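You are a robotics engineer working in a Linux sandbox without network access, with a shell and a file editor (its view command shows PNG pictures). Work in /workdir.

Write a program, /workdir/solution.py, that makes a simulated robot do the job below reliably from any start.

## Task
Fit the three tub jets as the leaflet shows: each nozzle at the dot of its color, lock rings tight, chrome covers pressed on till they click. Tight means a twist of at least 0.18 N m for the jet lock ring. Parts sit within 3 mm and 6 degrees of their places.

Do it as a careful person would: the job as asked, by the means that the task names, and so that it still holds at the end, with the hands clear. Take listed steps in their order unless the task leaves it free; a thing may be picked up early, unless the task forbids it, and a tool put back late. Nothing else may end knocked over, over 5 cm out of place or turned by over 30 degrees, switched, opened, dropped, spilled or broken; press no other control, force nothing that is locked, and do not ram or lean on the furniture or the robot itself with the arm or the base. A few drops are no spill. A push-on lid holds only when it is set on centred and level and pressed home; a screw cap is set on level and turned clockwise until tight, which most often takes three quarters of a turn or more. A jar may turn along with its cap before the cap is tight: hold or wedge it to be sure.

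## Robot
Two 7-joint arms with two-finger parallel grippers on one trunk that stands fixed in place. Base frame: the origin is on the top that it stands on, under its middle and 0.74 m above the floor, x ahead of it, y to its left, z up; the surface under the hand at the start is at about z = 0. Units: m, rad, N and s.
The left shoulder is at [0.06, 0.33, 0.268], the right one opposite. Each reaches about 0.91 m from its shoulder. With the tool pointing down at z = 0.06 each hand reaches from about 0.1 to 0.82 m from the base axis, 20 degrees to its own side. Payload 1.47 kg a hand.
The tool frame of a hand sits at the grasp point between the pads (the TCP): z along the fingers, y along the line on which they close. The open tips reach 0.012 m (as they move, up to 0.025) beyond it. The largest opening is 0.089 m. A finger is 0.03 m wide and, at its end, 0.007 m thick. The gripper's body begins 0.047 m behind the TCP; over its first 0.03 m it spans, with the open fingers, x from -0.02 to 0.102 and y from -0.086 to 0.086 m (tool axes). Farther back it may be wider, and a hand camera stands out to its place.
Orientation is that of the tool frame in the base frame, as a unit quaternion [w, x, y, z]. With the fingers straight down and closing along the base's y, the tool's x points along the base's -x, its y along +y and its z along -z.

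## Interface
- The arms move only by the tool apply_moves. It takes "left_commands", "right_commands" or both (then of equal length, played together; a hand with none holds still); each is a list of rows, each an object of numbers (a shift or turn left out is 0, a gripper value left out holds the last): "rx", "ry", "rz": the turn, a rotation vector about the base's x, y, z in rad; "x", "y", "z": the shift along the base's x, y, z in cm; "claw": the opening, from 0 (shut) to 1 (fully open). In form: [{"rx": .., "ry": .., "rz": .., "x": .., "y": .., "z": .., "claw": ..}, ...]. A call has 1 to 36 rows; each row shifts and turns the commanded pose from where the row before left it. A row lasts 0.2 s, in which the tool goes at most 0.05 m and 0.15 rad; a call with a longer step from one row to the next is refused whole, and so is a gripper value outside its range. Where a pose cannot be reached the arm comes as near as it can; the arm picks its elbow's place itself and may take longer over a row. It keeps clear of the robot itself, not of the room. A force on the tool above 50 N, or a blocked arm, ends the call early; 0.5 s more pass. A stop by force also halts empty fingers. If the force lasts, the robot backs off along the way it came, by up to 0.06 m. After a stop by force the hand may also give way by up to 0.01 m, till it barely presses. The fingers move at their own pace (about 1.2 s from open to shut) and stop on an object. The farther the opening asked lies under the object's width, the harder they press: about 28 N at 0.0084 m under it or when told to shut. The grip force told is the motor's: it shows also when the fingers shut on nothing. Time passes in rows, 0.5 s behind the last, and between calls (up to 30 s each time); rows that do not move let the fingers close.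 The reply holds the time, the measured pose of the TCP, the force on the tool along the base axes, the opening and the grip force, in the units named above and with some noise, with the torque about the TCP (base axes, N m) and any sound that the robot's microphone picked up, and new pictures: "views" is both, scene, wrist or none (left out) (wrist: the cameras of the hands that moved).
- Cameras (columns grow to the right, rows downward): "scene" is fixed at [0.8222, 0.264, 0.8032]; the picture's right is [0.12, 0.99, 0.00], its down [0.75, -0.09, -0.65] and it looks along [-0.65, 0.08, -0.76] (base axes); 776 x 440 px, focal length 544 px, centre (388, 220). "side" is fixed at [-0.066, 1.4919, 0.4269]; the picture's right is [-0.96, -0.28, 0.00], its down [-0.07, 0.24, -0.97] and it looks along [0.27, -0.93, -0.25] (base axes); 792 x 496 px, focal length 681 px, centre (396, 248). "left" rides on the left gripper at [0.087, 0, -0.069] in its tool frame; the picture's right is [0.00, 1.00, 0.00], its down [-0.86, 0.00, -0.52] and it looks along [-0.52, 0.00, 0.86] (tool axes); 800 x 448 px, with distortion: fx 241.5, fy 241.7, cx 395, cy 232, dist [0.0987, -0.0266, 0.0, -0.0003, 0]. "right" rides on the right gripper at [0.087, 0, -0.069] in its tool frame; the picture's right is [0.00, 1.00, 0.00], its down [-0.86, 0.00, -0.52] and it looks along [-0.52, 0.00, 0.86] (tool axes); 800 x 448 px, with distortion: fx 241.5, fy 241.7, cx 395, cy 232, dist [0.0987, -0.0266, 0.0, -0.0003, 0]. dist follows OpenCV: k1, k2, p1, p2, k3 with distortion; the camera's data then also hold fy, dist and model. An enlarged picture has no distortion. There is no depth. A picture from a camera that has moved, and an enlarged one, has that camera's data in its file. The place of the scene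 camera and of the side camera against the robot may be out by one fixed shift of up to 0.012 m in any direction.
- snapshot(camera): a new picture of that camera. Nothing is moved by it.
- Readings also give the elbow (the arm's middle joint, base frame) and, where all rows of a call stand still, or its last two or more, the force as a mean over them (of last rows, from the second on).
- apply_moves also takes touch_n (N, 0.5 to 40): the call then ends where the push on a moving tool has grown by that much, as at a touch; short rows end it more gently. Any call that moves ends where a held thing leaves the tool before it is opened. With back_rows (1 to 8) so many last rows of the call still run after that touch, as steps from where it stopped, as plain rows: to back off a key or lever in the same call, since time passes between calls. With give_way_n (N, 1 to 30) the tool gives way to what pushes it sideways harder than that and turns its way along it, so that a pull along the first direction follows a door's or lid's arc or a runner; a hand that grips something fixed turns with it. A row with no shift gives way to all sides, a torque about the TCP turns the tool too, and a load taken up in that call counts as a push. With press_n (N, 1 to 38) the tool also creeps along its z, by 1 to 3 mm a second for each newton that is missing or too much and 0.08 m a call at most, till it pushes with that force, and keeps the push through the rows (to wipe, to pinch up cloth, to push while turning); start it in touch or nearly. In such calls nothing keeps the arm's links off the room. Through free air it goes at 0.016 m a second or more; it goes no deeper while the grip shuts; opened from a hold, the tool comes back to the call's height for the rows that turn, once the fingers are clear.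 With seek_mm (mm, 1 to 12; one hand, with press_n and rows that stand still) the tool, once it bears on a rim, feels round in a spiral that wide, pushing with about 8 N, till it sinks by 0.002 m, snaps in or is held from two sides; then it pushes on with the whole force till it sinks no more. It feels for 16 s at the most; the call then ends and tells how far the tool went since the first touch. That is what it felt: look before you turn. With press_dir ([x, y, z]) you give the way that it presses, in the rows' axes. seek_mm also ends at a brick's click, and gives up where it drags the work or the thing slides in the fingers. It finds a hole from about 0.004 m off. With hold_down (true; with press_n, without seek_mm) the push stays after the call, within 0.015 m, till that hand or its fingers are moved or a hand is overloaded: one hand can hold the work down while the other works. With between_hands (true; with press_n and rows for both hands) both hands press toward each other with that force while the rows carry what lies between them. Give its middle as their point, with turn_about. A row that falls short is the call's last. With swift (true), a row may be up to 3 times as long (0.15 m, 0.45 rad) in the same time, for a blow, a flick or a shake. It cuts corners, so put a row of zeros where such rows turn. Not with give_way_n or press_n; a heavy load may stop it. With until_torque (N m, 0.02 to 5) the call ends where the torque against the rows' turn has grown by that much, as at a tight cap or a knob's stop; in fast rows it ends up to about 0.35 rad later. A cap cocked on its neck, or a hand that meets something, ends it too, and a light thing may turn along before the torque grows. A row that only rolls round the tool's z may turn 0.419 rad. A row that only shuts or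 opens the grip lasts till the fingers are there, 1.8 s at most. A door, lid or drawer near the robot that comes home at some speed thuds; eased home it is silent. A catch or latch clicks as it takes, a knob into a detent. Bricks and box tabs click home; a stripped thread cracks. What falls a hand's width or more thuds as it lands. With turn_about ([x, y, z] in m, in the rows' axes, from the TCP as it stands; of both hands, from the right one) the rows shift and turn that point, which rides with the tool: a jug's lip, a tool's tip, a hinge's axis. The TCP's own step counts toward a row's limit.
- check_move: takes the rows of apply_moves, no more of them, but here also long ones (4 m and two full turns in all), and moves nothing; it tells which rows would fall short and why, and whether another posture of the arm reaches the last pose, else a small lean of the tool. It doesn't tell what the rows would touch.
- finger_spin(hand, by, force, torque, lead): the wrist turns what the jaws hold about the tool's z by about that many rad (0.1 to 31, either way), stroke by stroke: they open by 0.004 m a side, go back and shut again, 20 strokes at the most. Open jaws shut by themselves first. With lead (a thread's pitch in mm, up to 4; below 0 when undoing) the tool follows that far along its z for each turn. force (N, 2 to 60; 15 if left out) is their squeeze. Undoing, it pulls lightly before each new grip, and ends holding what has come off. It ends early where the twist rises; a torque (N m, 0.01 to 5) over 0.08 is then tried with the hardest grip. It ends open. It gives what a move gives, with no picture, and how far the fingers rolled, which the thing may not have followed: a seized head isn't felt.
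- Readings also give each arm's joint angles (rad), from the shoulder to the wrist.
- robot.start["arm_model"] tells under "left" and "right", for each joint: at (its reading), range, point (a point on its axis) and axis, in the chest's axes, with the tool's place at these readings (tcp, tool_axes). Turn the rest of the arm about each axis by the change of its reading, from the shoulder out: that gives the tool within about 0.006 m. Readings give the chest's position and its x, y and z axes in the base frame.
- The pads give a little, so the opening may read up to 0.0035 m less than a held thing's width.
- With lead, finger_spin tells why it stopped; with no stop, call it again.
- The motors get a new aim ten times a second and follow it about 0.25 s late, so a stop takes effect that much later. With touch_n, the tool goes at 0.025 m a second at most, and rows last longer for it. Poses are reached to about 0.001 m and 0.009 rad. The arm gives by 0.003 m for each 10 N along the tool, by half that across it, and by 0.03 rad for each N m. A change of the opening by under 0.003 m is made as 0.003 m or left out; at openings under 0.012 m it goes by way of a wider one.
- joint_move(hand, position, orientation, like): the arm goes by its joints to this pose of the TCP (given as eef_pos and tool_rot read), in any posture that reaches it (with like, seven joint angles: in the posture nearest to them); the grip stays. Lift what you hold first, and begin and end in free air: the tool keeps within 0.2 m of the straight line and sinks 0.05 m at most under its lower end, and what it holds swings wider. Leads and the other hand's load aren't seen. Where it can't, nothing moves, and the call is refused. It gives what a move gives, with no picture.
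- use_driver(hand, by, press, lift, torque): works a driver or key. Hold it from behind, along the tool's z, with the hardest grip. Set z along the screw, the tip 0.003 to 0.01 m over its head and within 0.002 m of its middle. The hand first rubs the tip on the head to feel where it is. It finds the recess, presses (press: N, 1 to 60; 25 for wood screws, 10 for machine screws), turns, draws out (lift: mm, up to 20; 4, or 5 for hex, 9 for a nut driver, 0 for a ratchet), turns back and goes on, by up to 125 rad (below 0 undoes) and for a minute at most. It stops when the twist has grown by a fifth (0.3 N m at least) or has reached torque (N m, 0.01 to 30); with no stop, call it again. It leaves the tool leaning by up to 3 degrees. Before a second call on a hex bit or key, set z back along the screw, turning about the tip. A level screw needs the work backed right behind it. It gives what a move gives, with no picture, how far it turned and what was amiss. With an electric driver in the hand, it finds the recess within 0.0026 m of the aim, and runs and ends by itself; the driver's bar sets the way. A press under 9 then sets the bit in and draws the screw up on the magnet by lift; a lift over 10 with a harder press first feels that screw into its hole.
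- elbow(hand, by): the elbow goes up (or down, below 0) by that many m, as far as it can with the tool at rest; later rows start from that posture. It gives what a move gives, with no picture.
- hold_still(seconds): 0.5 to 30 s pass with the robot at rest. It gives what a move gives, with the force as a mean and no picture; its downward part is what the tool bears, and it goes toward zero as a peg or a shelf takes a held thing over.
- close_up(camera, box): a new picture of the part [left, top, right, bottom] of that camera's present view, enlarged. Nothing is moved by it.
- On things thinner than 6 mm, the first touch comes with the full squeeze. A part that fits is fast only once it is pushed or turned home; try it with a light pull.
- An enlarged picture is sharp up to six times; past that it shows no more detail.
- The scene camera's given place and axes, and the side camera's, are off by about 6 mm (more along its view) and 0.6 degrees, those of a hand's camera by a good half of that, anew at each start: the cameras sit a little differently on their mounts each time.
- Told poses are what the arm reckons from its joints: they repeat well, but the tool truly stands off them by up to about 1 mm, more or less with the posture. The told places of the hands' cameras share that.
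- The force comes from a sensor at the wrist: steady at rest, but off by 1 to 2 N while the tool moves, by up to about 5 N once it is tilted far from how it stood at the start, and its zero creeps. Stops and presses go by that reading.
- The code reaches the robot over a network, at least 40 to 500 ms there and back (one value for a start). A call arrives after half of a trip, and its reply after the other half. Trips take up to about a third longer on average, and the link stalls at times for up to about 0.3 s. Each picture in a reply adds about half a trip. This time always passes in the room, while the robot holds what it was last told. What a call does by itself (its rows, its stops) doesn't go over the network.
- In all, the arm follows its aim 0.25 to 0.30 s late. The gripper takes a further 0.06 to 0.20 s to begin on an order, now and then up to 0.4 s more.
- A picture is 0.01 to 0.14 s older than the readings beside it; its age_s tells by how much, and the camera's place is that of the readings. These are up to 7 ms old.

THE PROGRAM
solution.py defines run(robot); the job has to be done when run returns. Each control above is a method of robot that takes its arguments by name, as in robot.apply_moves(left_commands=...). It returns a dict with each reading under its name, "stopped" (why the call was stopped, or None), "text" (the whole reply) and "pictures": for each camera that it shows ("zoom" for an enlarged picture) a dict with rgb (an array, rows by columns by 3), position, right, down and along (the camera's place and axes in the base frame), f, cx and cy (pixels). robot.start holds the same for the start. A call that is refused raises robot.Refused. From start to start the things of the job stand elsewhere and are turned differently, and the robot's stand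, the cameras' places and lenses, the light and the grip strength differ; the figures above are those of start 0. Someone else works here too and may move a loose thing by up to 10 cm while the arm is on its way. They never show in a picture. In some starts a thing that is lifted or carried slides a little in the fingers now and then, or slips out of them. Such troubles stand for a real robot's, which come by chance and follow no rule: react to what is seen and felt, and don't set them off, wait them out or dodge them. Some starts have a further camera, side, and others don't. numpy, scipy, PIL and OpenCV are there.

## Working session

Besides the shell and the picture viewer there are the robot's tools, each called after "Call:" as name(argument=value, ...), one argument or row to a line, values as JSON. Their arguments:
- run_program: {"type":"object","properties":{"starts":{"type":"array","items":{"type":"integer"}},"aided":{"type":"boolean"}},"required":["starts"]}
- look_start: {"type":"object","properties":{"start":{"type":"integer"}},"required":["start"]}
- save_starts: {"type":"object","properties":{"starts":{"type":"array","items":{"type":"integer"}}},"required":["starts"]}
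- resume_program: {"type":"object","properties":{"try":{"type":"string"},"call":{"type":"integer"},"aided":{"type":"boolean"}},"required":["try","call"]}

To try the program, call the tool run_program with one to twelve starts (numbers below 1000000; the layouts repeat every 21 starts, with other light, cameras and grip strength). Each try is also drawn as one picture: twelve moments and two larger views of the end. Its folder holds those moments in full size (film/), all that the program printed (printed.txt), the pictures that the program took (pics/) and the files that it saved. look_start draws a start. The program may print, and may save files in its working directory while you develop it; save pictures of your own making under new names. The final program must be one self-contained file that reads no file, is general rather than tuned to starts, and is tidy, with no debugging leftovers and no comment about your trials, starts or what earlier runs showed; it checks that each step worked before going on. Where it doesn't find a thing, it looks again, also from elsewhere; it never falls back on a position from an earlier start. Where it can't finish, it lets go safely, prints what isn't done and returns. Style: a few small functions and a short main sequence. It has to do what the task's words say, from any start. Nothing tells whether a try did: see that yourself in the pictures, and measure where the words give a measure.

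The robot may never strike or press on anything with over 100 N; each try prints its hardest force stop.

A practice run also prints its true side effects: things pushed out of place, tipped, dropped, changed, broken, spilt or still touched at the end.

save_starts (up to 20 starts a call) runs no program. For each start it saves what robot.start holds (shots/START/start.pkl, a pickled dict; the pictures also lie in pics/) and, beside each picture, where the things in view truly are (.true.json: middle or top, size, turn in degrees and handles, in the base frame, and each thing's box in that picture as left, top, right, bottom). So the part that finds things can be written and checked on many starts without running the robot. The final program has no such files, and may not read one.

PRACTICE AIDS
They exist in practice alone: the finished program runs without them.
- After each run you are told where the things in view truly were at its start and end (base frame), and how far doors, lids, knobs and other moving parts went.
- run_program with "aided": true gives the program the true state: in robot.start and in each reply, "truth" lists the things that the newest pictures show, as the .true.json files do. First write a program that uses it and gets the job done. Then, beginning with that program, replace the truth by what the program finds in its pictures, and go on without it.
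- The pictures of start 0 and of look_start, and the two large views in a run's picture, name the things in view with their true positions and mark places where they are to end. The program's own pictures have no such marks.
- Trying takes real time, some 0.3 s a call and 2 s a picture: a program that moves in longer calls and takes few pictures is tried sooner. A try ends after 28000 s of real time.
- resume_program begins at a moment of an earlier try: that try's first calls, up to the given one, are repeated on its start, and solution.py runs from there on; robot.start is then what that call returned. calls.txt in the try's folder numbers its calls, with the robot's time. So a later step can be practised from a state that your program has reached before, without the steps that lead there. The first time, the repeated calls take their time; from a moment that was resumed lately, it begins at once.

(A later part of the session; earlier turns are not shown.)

Call:
run_program(
  starts=[1,3,6,19],
  aided=true,
)

```text
start 1: the program ran to its end; ended at 1100 s after 496 calls; force stops 0; side effects: none; picture: runs/023_start1/film.png
truly, at the start (base frame, m): blue jet nozzle middle [0.325, 0.674, 0.035], turned 29.0 degrees; jet gasket middle [0.213, 0.135, 0.017], turned -90.0 degrees; yellow jet nozzle middle [0.116, 0.491, 0.028], turned -71.0 degrees; jet gasket middle [0.258, 0.05, 0.017], turned -90.0 degrees; grey jet nozzle middle [0.277, 0.546, 0.035], turned -32.0 degrees; jet gasket middle [0.303, 0.135, 0.017], turned -90.0 degrees; jet lock ring middle [0.433, 0.604, 0.015], turned -178.0 degrees; chrome jet cover middle [0.393, 0.301, 0.021], turned -173.0 degrees; jet lock ring middle [0.361, 0.505, 0.015], turned -132.0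 degrees; chrome jet cover middle [0.366, 0.205, 0.021], turned -75.0 degrees; jet lock ring middle [0.403, 0.43, 0.015], turned -90.0 degrees; chrome jet cover middle [0.423, 0.019, 0.021], turned 159.0 degrees; jet panel middle [0.253, 0.35, 0.039], turned -90.0 degrees; tub jets board middle [0.328, 0.35, 0.007], turned -90.0 degrees; tub jets leaflet middle [0.6, 0.35, 0.133], turned -90.0 degrees; teal pajama top middle [0.31, -0.228, 0.022], its own corners (two of the hem, then the upper outer ends) [[0.333, -0.279, 0.003], [0.304, -0.224, 0.002], [0.372, -0.196, 0.001], [0.195, -0.272, 0.002]], the middle of its top edge [0.275, -0.183, 0.002], 22% lying open
truly, at the end (base frame, m): blue jet nozzle middle [0.254, 0.45, 0.067], turned 56.0 degrees; jet gasket middle [0.254, 0.25, 0.059], turned -57.0 degrees; yellow jet nozzle middle [0.254, 0.35, 0.067], turned -88.0 degrees; jet gasket middle [0.255, 0.451, 0.059], turned -1.0 degrees; grey jet nozzle middle [0.254, 0.25, 0.067], turned -89.0 degrees; jet gasket middle [0.254, 0.351, 0.06], turned -38.0 degrees; jet lock ring middle [0.254, 0.45, 0.069], turned -145.0 degrees; chrome jet cover middle [0.254, 0.35, 0.071], turned -121.0 degrees; jet lock ring middle [0.254, 0.35, 0.069], turned -115.0 degrees; chrome jet cover middle [0.254, 0.25, 0.071], turned -32.0 degrees; jet lock ring middle [0.254, 0.25, 0.069], turned -89.0 degrees; chrome jet cover middle [0.254, 0.451, 0.071], turned -84.0 degrees; jet panel middle [0.254, 0.35, 0.039], turned -90.0 degrees; tub jets board middle [0.328, 0.35, 0.007], turned -90.0 degrees; teal pajama top middle [0.31, -0.228, 0.022], its own corners (two of the hem, then the upper outer ends) [[0.333, -0.279, 0.003], [0.304, -0.224, 0.002], [0.372, -0.196, 0.001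], [0.195, -0.272, 0.002]], the middle of its top edge [0.275, -0.183, 0.002], 22% lying open; tub jets leaflet middle [0.6, 0.35, 0.133], turned -90.0 degrees

start 3: the program ran to its end; ended at 917 s after 382 calls; force stops 0; side effects: none; picture: runs/023_start3/film.png
truly, at the start (base frame, m): blue jet nozzle middle [0.268, 0.575, 0.035], turned -179.0 degrees; jet gasket middle [0.213, 0.035, 0.017], turned -90.0 degrees; yellow jet nozzle middle [0.11, 0.499, 0.014], turned -85.0 degrees; jet gasket middle [0.258, -0.05, 0.017], turned -90.0 degrees; grey jet nozzle middle [0.265, 0.501, 0.035], turned 9.0 degrees; jet gasket middle [0.303, 0.035, 0.017], turned -90.0 degrees; jet lock ring middle [0.443, 0.498, 0.015], turned 42.0 degrees; chrome jet cover middle [0.424, 0.179, 0.021], turned -139.0 degrees; jet lock ring middle [0.403, 0.415, 0.015], turned -90.0 degrees; chrome jet cover middle [0.375, 0.09, 0.021], turned 170.0 degrees; jet lock ring middle [0.374, 0.33, 0.015], turned -111.0 degrees; chrome jet cover middle [0.436, -0.002, 0.021], turned -111.0 degrees; jet panel middle [0.253, 0.25, 0.039], turned -90.0 degrees; tub jets board middle [0.328, 0.25, 0.007], turned -90.0 degrees; tub jets leaflet middle [0.6, 0.25, 0.133], turned -90.0 degrees
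truly, at the end (base frame, m): blue jet nozzle middle [0.253, 0.35, 0.067], turned -175.0 degrees; jet gasket middle [0.253, 0.35, 0.059], turned -38.0 degrees; yellow jet nozzle middle [0.11, 0.499, 0.014], turned -85.0 degrees; jet gasket middle [0.258, -0.05, 0.017], turned -90.0 degrees; grey jet nozzle middle [0.253, 0.15, 0.067], turned -28.0 degrees; jet gasket middle [0.254, 0.149, 0.059], turned -87.0 degrees; jet lock ring middle [0.443, 0.498, 0.015], turned 42.0 degrees; chrome jet cover middle [0.253, 0.35, 0.071], turned -46.0 degrees; jet lock ring middle [0.253, 0.15, 0.069], turned -101.0 degrees; chrome jet cover middle [0.254, 0.15, 0.071], turned -126.0 degrees; jet lock ring middle [0.253, 0.35, 0.069], turned -76.0 degrees; chrome jet cover middle [0.436, -0.002, 0.021], turned -111.0 degrees; jet panel middle [0.253, 0.25, 0.039], turned -90.0 degrees; tub jets board middle [0.328, 0.25, 0.007], turned -90.0 degrees; teal pajama top middle [0.31, -0.328, 0.022], its own corners (two of the hem, then the upper outer ends) [[0.333, -0.379, 0.003], [0.304, -0.324, 0.002], [0.372, -0.296, 0.001], [0.195, -0.372, 0.002]], the middle of its top edge [0.275, -0.283, 0.002], 22% lying open; tub jets leaflet middle [0.6, 0.25, 0.133], turned -90.0 degrees
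The yellow jet is not done, from its nozzle on.

start 6: the program ran to its end; ended at 953 s after 489 calls; force stops 0; side effects: none; picture: runs/023_start6/film.png
truly, at the start (base frame, m): blue jet nozzle middle [0.195, 0.656, 0.035], turned 29.0 degrees; jet gasket middle [0.213, 0.135, 0.017], turned -90.0 degrees; yellow jet nozzle middle [0.108, 0.438, 0.028], turned 43.0 degrees; jet gasket middle [0.258, 0.05, 0.017], turned -90.0 degrees; grey jet nozzle middle [0.196, 0.564, 0.035], turned -50.0 degrees; jet gasket middle [0.303, 0.135, 0.017], turned -90.0 degrees; jet lock ring middle [0.403, 0.6, 0.015], turned -90.0 degrees; chrome jet cover middle [0.403, 0.28, 0.021], turned -90.0 degrees; jet lock ring middle [0.368, 0.53, 0.015], turned 172.0 degrees; chrome jet cover middle [0.403, 0.19, 0.021], turned -90.0 degrees; jet lock ring middle [0.361, 0.404, 0.015], turned 3.0 degrees; chrome jet cover middle [0.378, 0.075, 0.021], turned -137.0 degrees; jet panel middle [0.253, 0.35, 0.039], turned -90.0 degrees; tub jets board middle [0.328, 0.35, 0.007], turned -90.0 degrees; tub jets leaflet middle [0.6, 0.35, 0.133], turned -90.0 degrees; teal pajama top middle [0.31, -0.228, 0.022], its own corners (two of the hem, then the upper outer ends) [[0.333, -0.279, 0.003], [0.304, -0.224, 0.002], [0.372, -0.196, 0.001], [0.195, -0.272, 0.002]], the middle of its top edge [0.275, -0.183, 0.002], 22% lying open
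truly, at the end (base frame, m): blue jet nozzle middle [0.252, 0.449, 0.067], turned 38.0 degrees; jet gasket middle [0.253, 0.249, 0.059], turned -55.0 degrees; yellow jet nozzle middle [0.252, 0.349, 0.067], turned 27.0 degrees; jet gasket middle [0.252, 0.45, 0.059], turned -1.0 degrees; grey jet nozzle middle [0.253, 0.249, 0.067], turned -85.0 degrees; jet gasket middle [0.253, 0.349, 0.059], turned -27.0 degrees; jet lock ring middle [0.252, 0.449, 0.069], turned -76.0 degrees; chrome jet cover middle [0.253, 0.249, 0.071], turned -57.0 degrees; jet lock ring middle [0.252, 0.349, 0.069], turned -170.0 degrees; chrome jet cover middle [0.252, 0.349, 0.071], turned -19.0 degrees; jet lock ring middle [0.253, 0.249, 0.069], turned -9.0 degrees; chrome jet cover middle [0.252, 0.45, 0.071], turned -22.0 degrees; jet panel middle [0.252, 0.349, 0.039], turned -90.0 degrees; tub jets board middle [0.328, 0.35, 0.007], turned -90.0 degrees; teal pajama top middle [0.31, -0.228, 0.022], its own corners (two of the hem, then the upper outer ends) [[0.333, -0.279, 0.003], [0.304, -0.224, 0.002], [0.372, -0.196, 0.001], [0.195, -0.272, 0.002]], the middle of its top edge [0.275, -0.183, 0.002], 22% lying open; tub jets leaflet middle [0.6, 0.35, 0.133], turned -90.0 degrees
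The blue jet is not done, from its cover on.

start 19: the program ran to its end; ended at 1005 s after 494 calls; force stops 0; side effects: none; picture: runs/023_start19/film.png
truly, at the start (base frame, m): blue jet nozzle middle [0.276, 0.751, 0.014], turned -5.0 degrees; jet gasket middle [0.213, 0.135, 0.017], turned -90.0 degrees; yellow jet nozzle middle [0.117, 0.508, 0.014], turned -92.0 degrees; jet gasket middle [0.258, 0.05, 0.017], turned -90.0 degrees; grey jet nozzle middle [0.308, 0.602, 0.035], turned -79.0 degrees; jet gasket middle [0.303, 0.135, 0.017], turned -90.0 degrees; jet lock ring middle [0.405, 0.573, 0.015], turned -78.0 degrees; chrome jet cover middle [0.443, 0.279, 0.021], turned -31.0 degrees; jet lock ring middle [0.397, 0.497, 0.015], turned 85.0 degrees; chrome jet cover middle [0.403, 0.19, 0.021], turned -90.0 degrees; jet lock ring middle [0.394, 0.414, 0.015], turned 0.0 degrees; chrome jet cover middle [0.414, 0.059, 0.021], turned -38.0 degrees; tub jets leaflet middle [0.6, 0.35, 0.133], turned -90.0 degrees; tub jets board middle [0.328, 0.35, 0.007], turned -90.0 degrees; jet panel middle [0.253, 0.35, 0.039], turned -90.0 degrees; teal pajama top middle [0.31, -0.228, 0.022], its own corners (two of the hem, then the upper outer ends) [[0.333, -0.279, 0.003], [0.304, -0.224, 0.002], [0.372, -0.196, 0.001], [0.195, -0.272, 0.002]], the middle of its top edge [0.275, -0.183, 0.002], 22% lying open
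truly, at the end (base frame, m): blue jet nozzle middle [0.253, 0.45, 0.067], turned -147.0 degrees; jet gasket middle [0.252, 0.249, 0.059], turned -56.0 degrees; yellow jet nozzle middle [0.253, 0.349, 0.067], turned -114.0 degrees; jet gasket middle [0.254, 0.45, 0.059], turned -1.0 degrees; grey jet nozzle middle [0.251, 0.25, 0.067], turned -109.0 degrees; jet gasket middle [0.253, 0.35, 0.059], turned -39.0 degrees; jet lock ring middle [0.253, 0.45, 0.069], turned -51.0 degrees; chrome jet cover middle [0.253, 0.35, 0.071], turned 70.0 degrees; jet lock ring middle [0.252, 0.35, 0.069], turned 99.0 degrees; chrome jet cover middle [0.252, 0.249, 0.071], turned -47.0 degrees; jet lock ring middle [0.252, 0.25, 0.069], turned 6.0 degrees; chrome jet cover middle [0.254, 0.45, 0.072], turned 80.0 degrees; jet panel middle [0.252, 0.35, 0.039], turned -90.0 degrees; tub jets board middle [0.328, 0.35, 0.007], turned -90.0 degrees; teal pajama top middle [0.31, -0.228, 0.022], its own corners (two of the hem, then the upper outer ends) [[0.333, -0.279, 0.003], [0.304, -0.224, 0.002], [0.372, -0.196, 0.001], [0.195, -0.272, 0.002]], the middle of its top edge [0.275, -0.183, 0.002], 22% lying open; tub jets leaflet middle [0.6, 0.35, 0.133], turned -90.0 degrees
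```

```bash
cd /workdir && wc -l src/* && cat src/0_head.py src/1_vision.py
```

```text
   78 src/0_head.py
  169 src/1_vision.py
  131 src/2_hand.py
  167 src/3_room.py
  110 src/4_pick.py
  158 src/5_fit.py
  813 total
"""Fits three tub jets: nozzles, then gaskets, then lock rings, then chrome covers."""
from collections import namedtuple
from dataclasses import dataclass, replace
from itertools import permutations

import cv2
import numpy as np
from scipy.optimize import least_squares
from scipy.spatial.transform import Rotation

MM = 0.001
FLAT, UP = np.eye(3)[:2], np.eye(3)[2]


class Shape:
    """A turned part: outer and inner profile as (height, radius) corners in mm, and the score that proves it."""

    def __init__(self, name, sure, outer, inner=()):
        self.name, self.sure = name, sure
        self.outer = np.array(outer) * MM
        self.inner = np.array(inner).reshape(-1, 2) * MM
        self.height, self.radius = self.outer.max(axis=0)

    def contains(self, height, radius):
        wall = np.interp(height, *self.outer.T, left=0, right=0)
        hole = np.interp(height, *self.inner.T) if len(self.inner) else -1
        return (radius < wall - 0.1 * MM) & (radius > hole + 0.1 * MM)


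NOZZLE = Shape("nozzle", 0.36, [(1.5, 13.85), (29.2, 13.85), (30.2, 13), (30.2, 8.75), (54.2, 8.75), (55.7, 7.6)])
GASKET = Shape("gasket", 0.46, [(0.9, 24.35), (4.8, 24.35)], [(0.9, 18.25), (4.8, 18.25)])
RING = Shape("lock ring", 0.52, [(0, 23.2), (14.6, 23.2)], [(0, 18), (10, 18), (10, 9.7), (14.6, 9.7)])
COVER = Shape("cover", 0.33, [(0, 27.95), (21.8, 27.95), (26.9, 20.55)],
              [(0, 25), (22.5, 25), (22.5, 10.95), (26.9, 10.95)])
STEM = Shape("stem", 0.34, [(0, 8.75), (24, 8.75), (25.5, 7.6)])
SOCKET = Shape("socket", 0.4, [(0, 14.4)])
DOT = Shape("dot", 0.5, [(0, 5)])

# Heights above the table: of the kit's surfaces, and of each part's foot once it is home.
BOARD, BAR, PANEL, JET_TOP = 7 * MM, 14 * MM, 57 * MM, 95 * MM
HOME = {SOCKET: 69 * MM, NOZZLE: 39 * MM, STEM: 69.5 * MM, GASKET: PANEL, RING: 61.5 * MM, COVER: 57.5 * MM}
PERCH = {NOZZLE: 0, GASKET: 5 * MM, RING: 6 * MM, COVER: 4 * MM}    # how far above its home it is let go
PITCH = 0.1                      # from socket to socket
PANEL_HALF = (0.058, 0.162)      # across and along the row of sockets
LEAFLET = (0.248, 0.22, 0.48)    # how far beyond the sockets it stands, its half width, its lean

# How a part is held: the opening to come with, the one to ask for, its width, where the tips end on it,
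# and the opening with which the tips press on its top.
Grip = namedtuple("Grip", "open shut width edge press")
GRIP = {NOZZLE: Grip(0.036, 0.0, 0.018, 33 * MM, 0.0), GASKET: Grip(0.058, 0.034, 0.034, 0.5 * MM, 0.04),
        RING: Grip(0.058, 0.0, 0.046, 2.5 * MM, 0.024), COVER: Grip(0.069, 0.0, 0.057, 3 * MM, 0.024)}
WIDEST, FINGER = 0.089, 0.015    # the largest opening, half a finger's width
HEADINGS, LEANS = np.arange(36) * np.pi / 18, (0, -0.3, 0.3)
SLANT, SPARE = np.pi / 4, 3 * MM  # the lean that rights a lying nozzle, and the room to leave for it
ABOVE_JETS, TRAVEL = 0.135, 0.19  # heights at which the empty hand, and any load too, pass over everything


def unit(vector):
    return vector / np.linalg.norm(vector, axis=-1, keepdims=True)


def level(angle):
    """The level unit vector with this bearing."""
    return np.array([np.cos(angle), np.sin(angle), 0.0])


def bearing(vector):
    return np.arctan2(vector[1], vector[0])


def wrap(angle):
    return (angle + np.pi) % (2 * np.pi) - np.pi


def gap(a, b):
    """The distance between two places as seen from above."""
    return np.hypot(a[0] - b[0], a[1] - b[1])


# ---------------------------------------------------------------- seeing

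@dataclass(eq=False)
class Thing:
    """A part with the middle of its foot, its axis and how well the picture bore that out."""
    shape: Shape
    foot: np.ndarray
    axis: np.ndarray
    score: float = 0.0
    colour: str = None
    bar: float = None

    def at(self, height):
        return self.foot + height * self.axis

    @property
    def middle(self):
        return self.at(self.shape.height / 2)

    @property
    def upright(self):
        return self.axis[2] > 0.9

    @property
    def certainty(self):
        return self.score / self.shape.sure

    @property
    def extent(self):
        """How far it reaches from its middle, sideways and upward."""
        half, radius = self.shape.height / 2, self.shape.radius
        return (radius, half) if abs(self.axis[2]) > 0.7 else (np.hypot(radius, half), radius)


class View:
    """A picture of the hand camera, with the camera's pose corrected by its mounting error."""

    def __init__(self, picture, mount):
        self.picture, self.rgb = picture, picture["rgb"]
        told = Rotation.from_matrix(np.column_stack([picture[k] for k in ("right", "down", "along")]))
        self.place = picture["position"] + told.apply(mount[:3])
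        self.axes = (told * Rotation.from_rotvec(mount[3:])).as_matrix()
        self.focal, self.centre = picture["f"], np.array([picture["cx"], picture["cy"]])
        self.fields = {}

    def project(self, points):
        local = (points - self.place) @ self.axes
        return local[..., :2] / local[..., 2:] * self.focal + self.centre

    def on_plane(self, pixel, height):
        ray = self.axes @ np.append((pixel - self.centre) / self.focal, 1)
        return self.place + ray * (height - self.place[2]) / ray[2]

    def shows(self, points):
        pixels = self.project(points)
        ahead = (points - self.place) @ self.axes[:, 2] > 0
        return ahead & np.all((pixels > 0) & (pixels < self.rgb.shape[1::-1]), axis=-1)

    def colours(self, points):
        pixels = self.project(points).astype(np.float32)[None]
        return cv2.remap(self.rgb, pixels, None, cv2.INTER_LINEAR)[0].astype(float)

    def edges(self, blur):
        """Edge directions as doubled angles, faint and strong edges alike, spread by blur pixels."""
        if not self.fields:
            tone = cv2.GaussianBlur(np.sqrt(self.rgb.astype(np.float32) + 8), (0, 0), 1)
            gx, gy = (cv2.Sobel(tone, -1, *order, scale=1 / 8) for order in ((1, 0), (0, 1)))
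            field = np.dstack([(gx * gx - gy * gy).mean(2), (2 * gx * gy).mean(2)])
            power = np.linalg.norm(field, axis=2) + 1e-9
            ridge = cv2.morphologyEx(np.sqrt(power), cv2.MORPH_TOPHAT, np.ones((7, 7))) ** 2
            scale = cv2.dilate(ridge, np.ones((5, 5))) + 0.005 + 12 * np.median(ridge)
            self.fields[0] = field * (ridge / scale / power)[..., None]
        sigma = 2 ** (round(2 * np.log2(max(blur, 0.5))) / 2)
        if sigma not in self.fields:
            self.fields[sigma] = cv2.GaussianBlur(self.fields[0], (0, 0), sigma) * np.float32(np.hypot(1, sigma / 0.8))
        return self.fields[sigma]

    def match(self, points, tangents, blur):
        """How well each set of outline points lies on the picture's edges, about 0 to 1."""
        usual = points[len(points) // 2]
        along = self.project(usual + MM * tangents) - self.project(usual)
        angle = 2 * np.arctan2(along[:, 1], along[:, 0])
        scale = self.focal / ((usual.mean(0) - self.place) @ self.axes[:, 2])
        found = cv2.remap(self.edges(blur * scale), self.project(points).astype(np.float32), None, cv2.INTER_LINEAR)
        return -(found[..., 0] @ np.cos(angle) + found[..., 1] @ np.sin(angle)) / len(angle)


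def outline(shape, axis, eye, spacing):
    """The points and directions of the edges that an eye sees; all places are from the part's foot."""
    aside = eye - axis * (eye @ axis)
    front = unit(aside + 1e-6)
    side = np.cross(axis, front)
    spots = []
    for height, radius in np.vstack([shape.outer, shape.inner]):
        turn = np.linspace(0, 2 * np.pi, int(2 * np.pi * radius / spacing), endpoint=False)
        spots += [(height, radius, angle, 0) for angle in turn]
    for (low, radius), (high, other) in zip(shape.outer, shape.outer[1:]):
        if radius == other < np.linalg.norm(aside):
            flank = np.arccos(radius / np.linalg.norm(aside))
            spots += [(h, radius, a, 1) for h in np.arange(low, high, spacing)[1:] for a in (flank, -flank)]
    height, radius, angle, straight = np.array(spots).T[..., None]
    points = height * axis + radius * (np.cos(angle) * front + np.sin(angle) * side)
    tangents = np.where(straight, axis, np.cos(angle) * side - np.sin(angle) * front)
    sight = points[:, None] + unit(eye - points)[:, None] * np.geomspace(0.5 * MM, 60 * MM, 20)[:, None]
    up = sight @ axis
    hidden = shape.contains(up, np.linalg.norm(sight - up[..., None] * axis, axis=2)).any(1)
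    return points[~hidden], tangents[~hidden]


def fit(view, guess, shifts, turns=()):
    """Lay a part's outline on the picture; shifts and turns are vectors as long as the guess may be off."""
    shifts, turns = np.reshape(shifts, (-1, 3)), np.reshape(turns, (-1, 3))
    shape, half = guess.shape, guess.shape.height / 2
    mean, spread = np.zeros(len(shifts) + len(turns)), np.eye(len(shifts) + len(turns)) * 0.36
    middle, axis = guess.middle, guess.axis
    random = np.random.default_rng(0)
    for blur in np.geomspace(np.linalg.norm(shifts, axis=1).max() / 6, 0.1 * MM, 10):
        points, tangents = outline(shape, axis, view.place - middle + half * axis, 3 * MM)
        points -= half * axis
        steps = np.clip(random.multivariate_normal(mean, spread, 250), -1.2, 1.2) - mean
        moved = middle + (steps[:, :len(shifts)] @ shifts)[:, None] + points
        if len(turns):
            moved += np.cross((steps[:, len(shifts):] @ turns)[:, None], points)
        best = steps[np.argsort(view.match(moved, tangents, blur))[-20:]]
        mean += best.mean(0)
        spread = 0.2 * spread + np.atleast_2d(np.cov(best.T))
        middle = guess.middle + mean[:len(shifts)] @ shifts
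        axis = Rotation.from_rotvec(mean[len(shifts):] @ turns).apply(guess.axis)
    foot = middle - half * axis
    points, tangents = outline(shape, axis, view.place - foot, 2 * MM)
    return replace(guess, foot=foot, axis=axis, score=view.match(foot + points[None], tangents, 0.15 * MM)[0])


def search(view, shape, axis, height, middle, reach, step=2 * MM):
    """The best places for a part with this axis and its foot at this height, in a square round middle."""
    side = 25
    grid = (np.indices((side, side, 1)).reshape(3, -1).T - [side // 2, side // 2, 0]) * step
    span = np.arange(-np.ceil(reach / side / step - 0.5), reach / side / step + 0.5) * side * step
    found = []
    for foot in (np.array([middle[0] + x, middle[1] + y, height]) for x in span for y in span):
        if view.shows(foot + grid[::side + 1]).any():
            points, tangents = outline(shape, axis, view.place - foot, 6 * MM)
            scores = view.match(foot + grid[:, None] + points, tangents, 0.4 * step)
            found.append(Thing(shape, foot + grid[scores.argmax()], axis, scores.max()))
    return sorted(found, key=lambda thing: -thing.score)


def spot_near(view, thing, depth=0.0):
    """An upright thing found anew within a few centimetres, and so far off along the line of sight."""
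    guesses = search(view, thing.shape, UP, thing.foot[2], thing.foot, 0.025, MM)[:3]
    fits = [fit(view, guess, [*FLAT * 2 * MM, unit(view.place - guess.foot) * depth]) for guess in guesses]
    return max(fits, key=lambda seen: seen.score, default=replace(thing, score=0))


def circle(middle, radius):
    return middle + radius * np.array([level(angle) for angle in HEADINGS])


def colour_at(view, points):
    red, _, blue = np.median(view.colours(points), axis=0) + 5
    return "blue" if blue > 1.5 * red else "yellow" if blue < 0.64 * red else "grey"


def bar_under(view, gasket):
    """The bearing of the wooden bar that shows through a gasket."""
    red, _, blue = view.colours(circle(gasket.foot, 12 * MM)).T
    return np.angle((red - blue) @ np.exp(2j * HEADINGS)) / 2
```

```bash
cd /workdir && cat src/2_hand.py src/3_room.py
```

```text
# ---------------------------------------------------------------- moving

def tool_axes(heading, lean):
    """Fingers down with the camera toward the heading, then leant about the closing line."""
    front = level(heading)
    return Rotation.from_matrix(np.column_stack([front, np.cross(front, UP), -UP])) * Rotation.from_rotvec([0, lean, 0])


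def tip_reach(opening):
    """How far the fingertips reach beyond the TCP."""
    return np.sqrt(0.055 ** 2 - (opening / 2 - 0.009) ** 2) - 0.030


def row(shift, turn=(0, 0, 0)):
    return dict(zip(("x", "y", "z", "rx", "ry", "rz"), map(float, [*(100 * np.asarray(shift)), *turn])))


STILL = row(np.zeros(3))


class Hand:
    """The left hand; place, heading and lean are the pose that it is commanded to."""

    def __init__(self, robot):
        self.robot, self.reading, self.mount, self.heard = robot, robot.start, np.zeros(6), ""
        self.base = np.array(robot.start["arm_model"]["left"]["point"][0]) * [1, 1, 0]
        self.adopt_pose()
        self.lens = robot.start["pictures"]["left"]
        seen = View(self.lens, self.mount)
        self.eye = self.axes.inv().apply(seen.place - self.place)
        self.eye_axes = self.axes.inv() * Rotation.from_matrix(seen.axes)

    @property
    def tcp(self):
        return np.array(self.reading["left_eef_pos"])

    @property
    def opening(self):
        return self.reading["left_grip_width"]

    def adopt_pose(self):
        """Go on from the measured pose."""
        self.place = self.tcp
        self.axes = Rotation.from_quat(np.roll(self.reading["left_tool_rot"], -1))
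        _, closing, fingers = self.axes.as_matrix().T
        self.heading = bearing(closing) + np.pi / 2
        self.lean = np.arctan2(fingers @ level(self.heading), -fingers[2])

    def path(self, place, heading, lean, step, twist=0.14):
        """Rows that lead to a pose in an arc round the arm's base, the wrist turning the way it can."""
        def polar(place, heading, lean):
            around = bearing(place - self.base)
            return np.array([gap(place, self.base), around, place[2], wrap(heading - around), lean])

        start, end = polar(self.place, self.heading, self.lean), polar(place, heading, lean)
        wrist = self.reading["left_joint angles"][6]
        start[3] = wrist + wrap(start[3] - wrist)
        change = end - start
        length = np.linalg.norm(change[:3] * [1, max(start[0], end[0]), 1])
        count = int(max(length / step, np.hypot(change[1] + change[3], change[4]) / twist)) + 1
        rows, last, last_axes = [], self.place, self.axes
        for radius, around, height, wrist, tilt in np.linspace(start, end, count + 1)[1:]:
            spot, axes = self.base + radius * level(around) + height * UP, tool_axes(around + wrist, tilt)
            rows.append(row(spot - last, (axes * last_axes.inv()).as_rotvec()))
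            last, last_axes = spot, axes
        return rows

    def send(self, rows, **options):
        self.reading = self.robot.apply_moves(left_commands=list(rows), **options)
        self.heard += self.reading.get("heard") or ""

    def move(self, place, heading=None, lean=None, step=40 * MM, opening=None, **options):
        """Go to a pose; False if the hand was stopped or fell short."""
        heading, lean = self.heading if heading is None else heading, self.lean if lean is None else lean
        for _ in range(2):
            rows = self.path(place, heading, lean, step) + [STILL]
            if opening is not None:
                rows[0]["claw"] = opening / WIDEST
            for part in np.array_split(rows, len(rows) // 37 + 1):
                self.send(part, **options)
                if self.reading["stopped"]:
                    break
            miss = self.tcp - place
            if self.reading["stopped"] or np.linalg.norm(miss) > 6 * MM:
                break
            self.place = self.tcp - np.clip(0.7 * miss, -0.4 * MM, 0.4 * MM)
            self.heading, self.lean, self.axes = heading, lean, tool_axes(heading, lean)
            if np.linalg.norm(miss) < 1.5 * MM:
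                return True
        self.adopt_pose()
        return False

    def rise(self, height=TRAVEL):
        """Go straight up to this height, if below it."""
        return self.place[2] > height - 2 * MM or self.move(np.append(self.place[:2], height))

    def reaches(self, place, heading, lean):
        """Whether the arm can come down to this pose from the travel height."""
        rows = self.path(np.append(place[:2], TRAVEL), heading, lean, step=60 * MM, twist=0.3)
        rows += [row((place[2] - TRAVEL) / 8 * UP)] * 8
        return "every row is in reach" in self.robot.check_move(left_commands=rows)["text"]

    def cramp(self, place, heading, lean):
        """How much nearer the shoulder this pose puts the wrist than the folded arm likes."""
        fingers = tool_axes(heading, lean).apply(UP)
        wrist = place - 0.247 * fingers - self.base - 0.268 * UP
        return max(0.134 - np.hypot(np.linalg.norm(np.cross(wrist, fingers)) - 0.077, wrist @ fingers), 0)

    def grip(self, opening):
        self.send([{"claw": opening / WIDEST}])

    def holds(self, shape):
        return self.opening > GRIP[shape].width - 4 * MM and self.reading["left_finger_force"] > 1

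    def ease_down(self, force):
        """Press down for a moment, giving way sideways, so that a chamfer can centre what is held."""
        self.send([STILL] * 8, press_n=force, press_dir=[0, 0, -1], give_way_n=1.5)
        self.adopt_pose()

    def look(self, spot, half):
        """An enlarged picture that reaches half above and below the spot."""
        local = self.eye_axes.inv().apply(self.axes.inv().apply(spot - self.place) - self.eye)
        lens, size = self.lens, np.array(self.lens["rgb"].shape[1::-1])
        ray = local[:2] / local[2]
        ray *= np.polyval([*lens["dist"][1::-1], 1], ray @ ray)
        extent = min(lens["f"] * half / local[2] / size[1], 0.5) * size
        middle = np.clip(ray * lens["f"] + [lens["cx"], lens["cy"]], extent, size - extent)
        box = [int(edge) for edge in (*(middle - extent), *(middle + extent))]
        return View(self.robot.close_up(camera="left", box=box)["pictures"]["zoom"], self.mount)


# ---------------------------------------------------------------- what is where

def hand_points(opening):
    """Points on the hand's surface in the tool frame: fingers, links, housing, camera and motor box."""
    tip, inner = tip_reach(opening), opening / 2
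    finger = [(0, 0), (0, 0.007), (0.012, 0.012), (0.025, 0.012), (0.038, 0.012), (0.046, 0.021), (0.061, 0.034)]
    points = [(x, inner + out, tip - back) for back, out in finger for x in (-FINGER, 0, FINGER)]
    points += [(x, inner + 0.042, z) for x in (-0.02, 0.02) for z in (-0.05, -0.08)]
    points += [(x, y, z) for x, z in ((0.104, -0.047), (0.112, -0.08), (0.07, -0.06), (-0.066, -0.07), (-0.066, -0.11))
               for y in (0, 0.024)]
    return np.vstack([points, np.array(points) * [1, -1, 1]])


def rests(shape, fallen):
    """The ways a part can lie: its axis and the height of its foot above the surface."""
    if not fallen:
        return [(UP, BAR - BOARD if shape is GASKET else 0)]
    if shape is GASKET:
        return [(UP, 0)]
    return [(level(angle), shape.radius) for angle in np.arange(24) * np.pi / 12]


class Room:
    """The sockets by colour, each as the topmost thing that marks it, and the loose parts."""

    def __init__(self, hand):
        self.hand, self.jets, self.things, self.vacant, self.leaflet = hand, {}, [], [], None

    def panel_frame(self):
        """The panel's middle, and the level directions across it (away from the arm) and along it."""
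        feet = np.array([jet.foot for jet in self.jets.values()]) * [1, 1, 0]
        middle = feet.mean(0)
        along = np.linalg.svd(feet - middle)[2][0]
        across = np.cross(along, UP)
        return middle, np.array([across * np.sign(across @ (middle - self.hand.base)), along])

    def beyond_panel(self, points):
        middle, axes = self.panel_frame()
        return (abs((points - middle) @ axes.T) - PANEL_HALF).max(axis=-1)

    def before_leaflet(self, points):
        (middle, axes), (distance, half, lean) = self.leaflet, LEAFLET
        across, along = np.moveaxis((points - middle) @ axes.T, -1, 0)
        return np.maximum((distance - across) * np.cos(lean) + points[..., 2] * np.sin(lean), abs(along) - half)

    def clearance(self, place, heading, lean, opening, apart_from):
        """The least distance between the hand at this pose and all that stands around."""
        points = place + tool_axes(heading, lean).apply(hand_points(opening))
        posts = [(jet.foot, COVER.radius, JET_TOP) for jet in self.jets.values()]
        posts += [(thing.middle, thing.extent[0], thing.middle[2] + thing.extent[1])
                  for thing in self.things if thing is not apart_from]
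        distances = [np.maximum(gap(points.T, spot) - radius, points[:, 2] - top) for spot, radius, top in posts]
        distances += [np.maximum(self.beyond_panel(points), points[:, 2] - PANEL), self.before_leaflet(points)]
        return np.min(distances)

    def overview(self, spot, height=0.23):
        """A wide picture from above the spot."""
        hand = self.hand
        heading = bearing(spot - hand.base)
        hand.rise()
        hand.move(hand.base + max(gap(spot, hand.base) - 0.02, 0.18) * level(heading) + height * UP, heading, 0)
        return hand.look(spot * [1, 1, 0], height / 2)

    def tour(self, wide=False):
        """Overviews of the table in front of the arm; the wide tour looks from other places and farther out."""
        stops = [(0.21, 0), (0.21, 75), (0.45, 80), (0.45, 27), (0.45, -27), (0.23, -60)]
        if wide:
            stops = [(0.2, -40), (0.2, 40), (0.2, 110), (0.42, 110), (0.62, 95), (0.62, 55), (0.36, 55), (0.36, 0),
                     (0.4, -55), (0.62, -50)]
        for distance, angle in stops:
            yield self.overview(self.hand.base + distance * level(np.radians(angle)), 0.28)

    def sockets_in(self, view):
        """The three sockets in a row, by the colour of the dot beside each; empty if they don't all show."""
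        found = []
        for shape in {jet.shape for jet in self.jets.values()} or {SOCKET}:
            guesses = search(view, shape, UP, HOME[shape], view.place, 0.35)[:9]
            found += [seen for guess in guesses if (seen := fit(view, guess, FLAT * 2 * MM)).certainty > 1]
        for trio in permutations(sorted(found, key=lambda thing: -thing.certainty), 3):
            first, middle, last = (jet.foot for jet in trio)
            if abs(gap(first, last) - 2 * PITCH) < 12 * MM and gap(middle, (first + last) / 2) < 3 * MM:
                jets = {}
                for jet in trio:
                    dots = search(view, DOT, UP, PANEL, jet.foot, 0.055, MM)
                    for dot in [d for d in dots if d.certainty > 1 and 0.03 < gap(d.foot, jet.foot) < 0.058][:1]:
                        jets[colour_at(view, dot.foot[None])] = replace(jet, foot=np.append(jet.foot[:2], HOME[jet.shape]))
                if len(jets) == 3:
                    return jets
        return {}

    def find_panel(self):
        for wide in (False, True):
            for view in self.tour(wide):
                if jets := self.sockets_in(view):
                    self.jets = jets
                    self.leaflet = self.leaflet or self.panel_frame()
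                    return True
        return False

    def sockets_by_ease(self):
        return sorted(self.jets.values(), key=lambda jet: abs(gap(jet.foot, self.hand.base) - 0.22))

    def scan(self, view, fallen=()):
        """Note the loose parts that a picture shows; the shapes in fallen are also sought lying."""
        def clear_view(thing):
            through = view.on_plane(view.project(thing.middle), PANEL)
            rim = thing.middle + np.vstack([FLAT, -FLAT]) * thing.shape.radius
            return self.beyond_panel(through) > 0 and self.before_leaflet(thing.foot) > 0 and view.shows(rim).all()

        poses = [(shape, *rest) for shape in GRIP for rest in rests(shape, False)]
        poses += [(shape, *rest) for shape in fallen for rest in rests(shape, True)]
        guesses = [guess for shape, axis, lift in poses
                   for guess in search(view, shape, axis, BOARD + lift, view.place, 0.35, (2 if axis[2] else 3) * MM)[:8]]
        found = []
        for guess in sorted(guesses, key=lambda guess: -guess.certainty)[:60]:
            if guess.certainty > 0.7 and clear_view(guess) and all(gap(guess.middle, t.middle) > 0.026 for t in found):
                thing = examine(view, guess, 2 * MM)
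                found += [thing] if thing.certainty > 1 else []
        self.things = found + [old for old in self.things if all(gap(old.middle, new.middle) > 0.026 for new in found)]

    def known(self, shape, colour):
        alike = [thing for thing in self.things if thing.shape is shape and thing.colour in (None, colour)]
        return max(alike, key=lambda thing: (thing.upright, -gap(thing.foot, self.jets[colour].foot)), default=None)

    def find(self, shape, colour):
        """A loose part of this shape for this jet; where none is known, look round for one."""
        for wide in (False, True):
            if not self.known(shape, colour):
                for view in self.tour(wide):
                    self.scan(view, [shape])
                    if self.known(shape, colour):
                        break
        return self.known(shape, colour)


def examine(view, guess, slack):
    """Fit a loose part, and read a nozzle's colour or the bar that a gasket lies on."""
    shifts = [*FLAT * slack, unit(view.place - guess.middle) * 10 * MM]
    thing = fit(view, guess, shifts, [] if abs(guess.axis[2]) > 0.7 else UP * 0.15)
    if thing.shape is NOZZLE:
        thing.colour = colour_at(view, circle(thing.at(25 * MM), 11.5 * MM))
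    if thing.shape is GASKET:
        thing.bar = bar_under(view, thing) if abs(thing.foot[2] - BAR) < 3.5 * MM else None
    return thing


def calibrate(hand, socket):
    """Find how the camera sits on the hand, from one socket seen at several headings and heights."""
    out, pictures = bearing(socket.foot - hand.base), []
    for turn, ahead, height in ((0, 0.03, 0.22), (1.6, -0.04, 0.2), (1.6, 0, 0.125), (0, 0, 0.125), (-1.6, 0, 0.125),
                                (-1.6, -0.04, 0.2)):
        hand.move(socket.foot * [1, 1, 0] + ahead * level(out + turn) + height * UP, out + turn, 0)
        pictures.append(hand.look(socket.foot, 0.045).picture)

    def misfit(unknown, sights):
        mount, place = unknown[:6], unknown[6:]
        misses = [View(picture, mount).on_plane(pixel, HOME[SOCKET])[:2] - place for picture, pixel in sights]
        return np.append(np.ravel(misses) / (0.2 * MM), mount / (5 * MM))

    for depth in (10 * MM, 2 * MM):
        views = [View(picture, hand.mount) for picture in pictures]
        sights = [(view.picture, view.project(seen.foot)) for view in views
                  if (seen := spot_near(view, socket, depth)).certainty > 1]
        best = least_squares(misfit, [*hand.mount, *socket.foot[:2]], x_scale=MM, loss="soft_l1", args=[sights])
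        hand.mount = best.x[:6]
    return len(sights) >= 5 and abs(best.fun[:-6]).max() < 4
```

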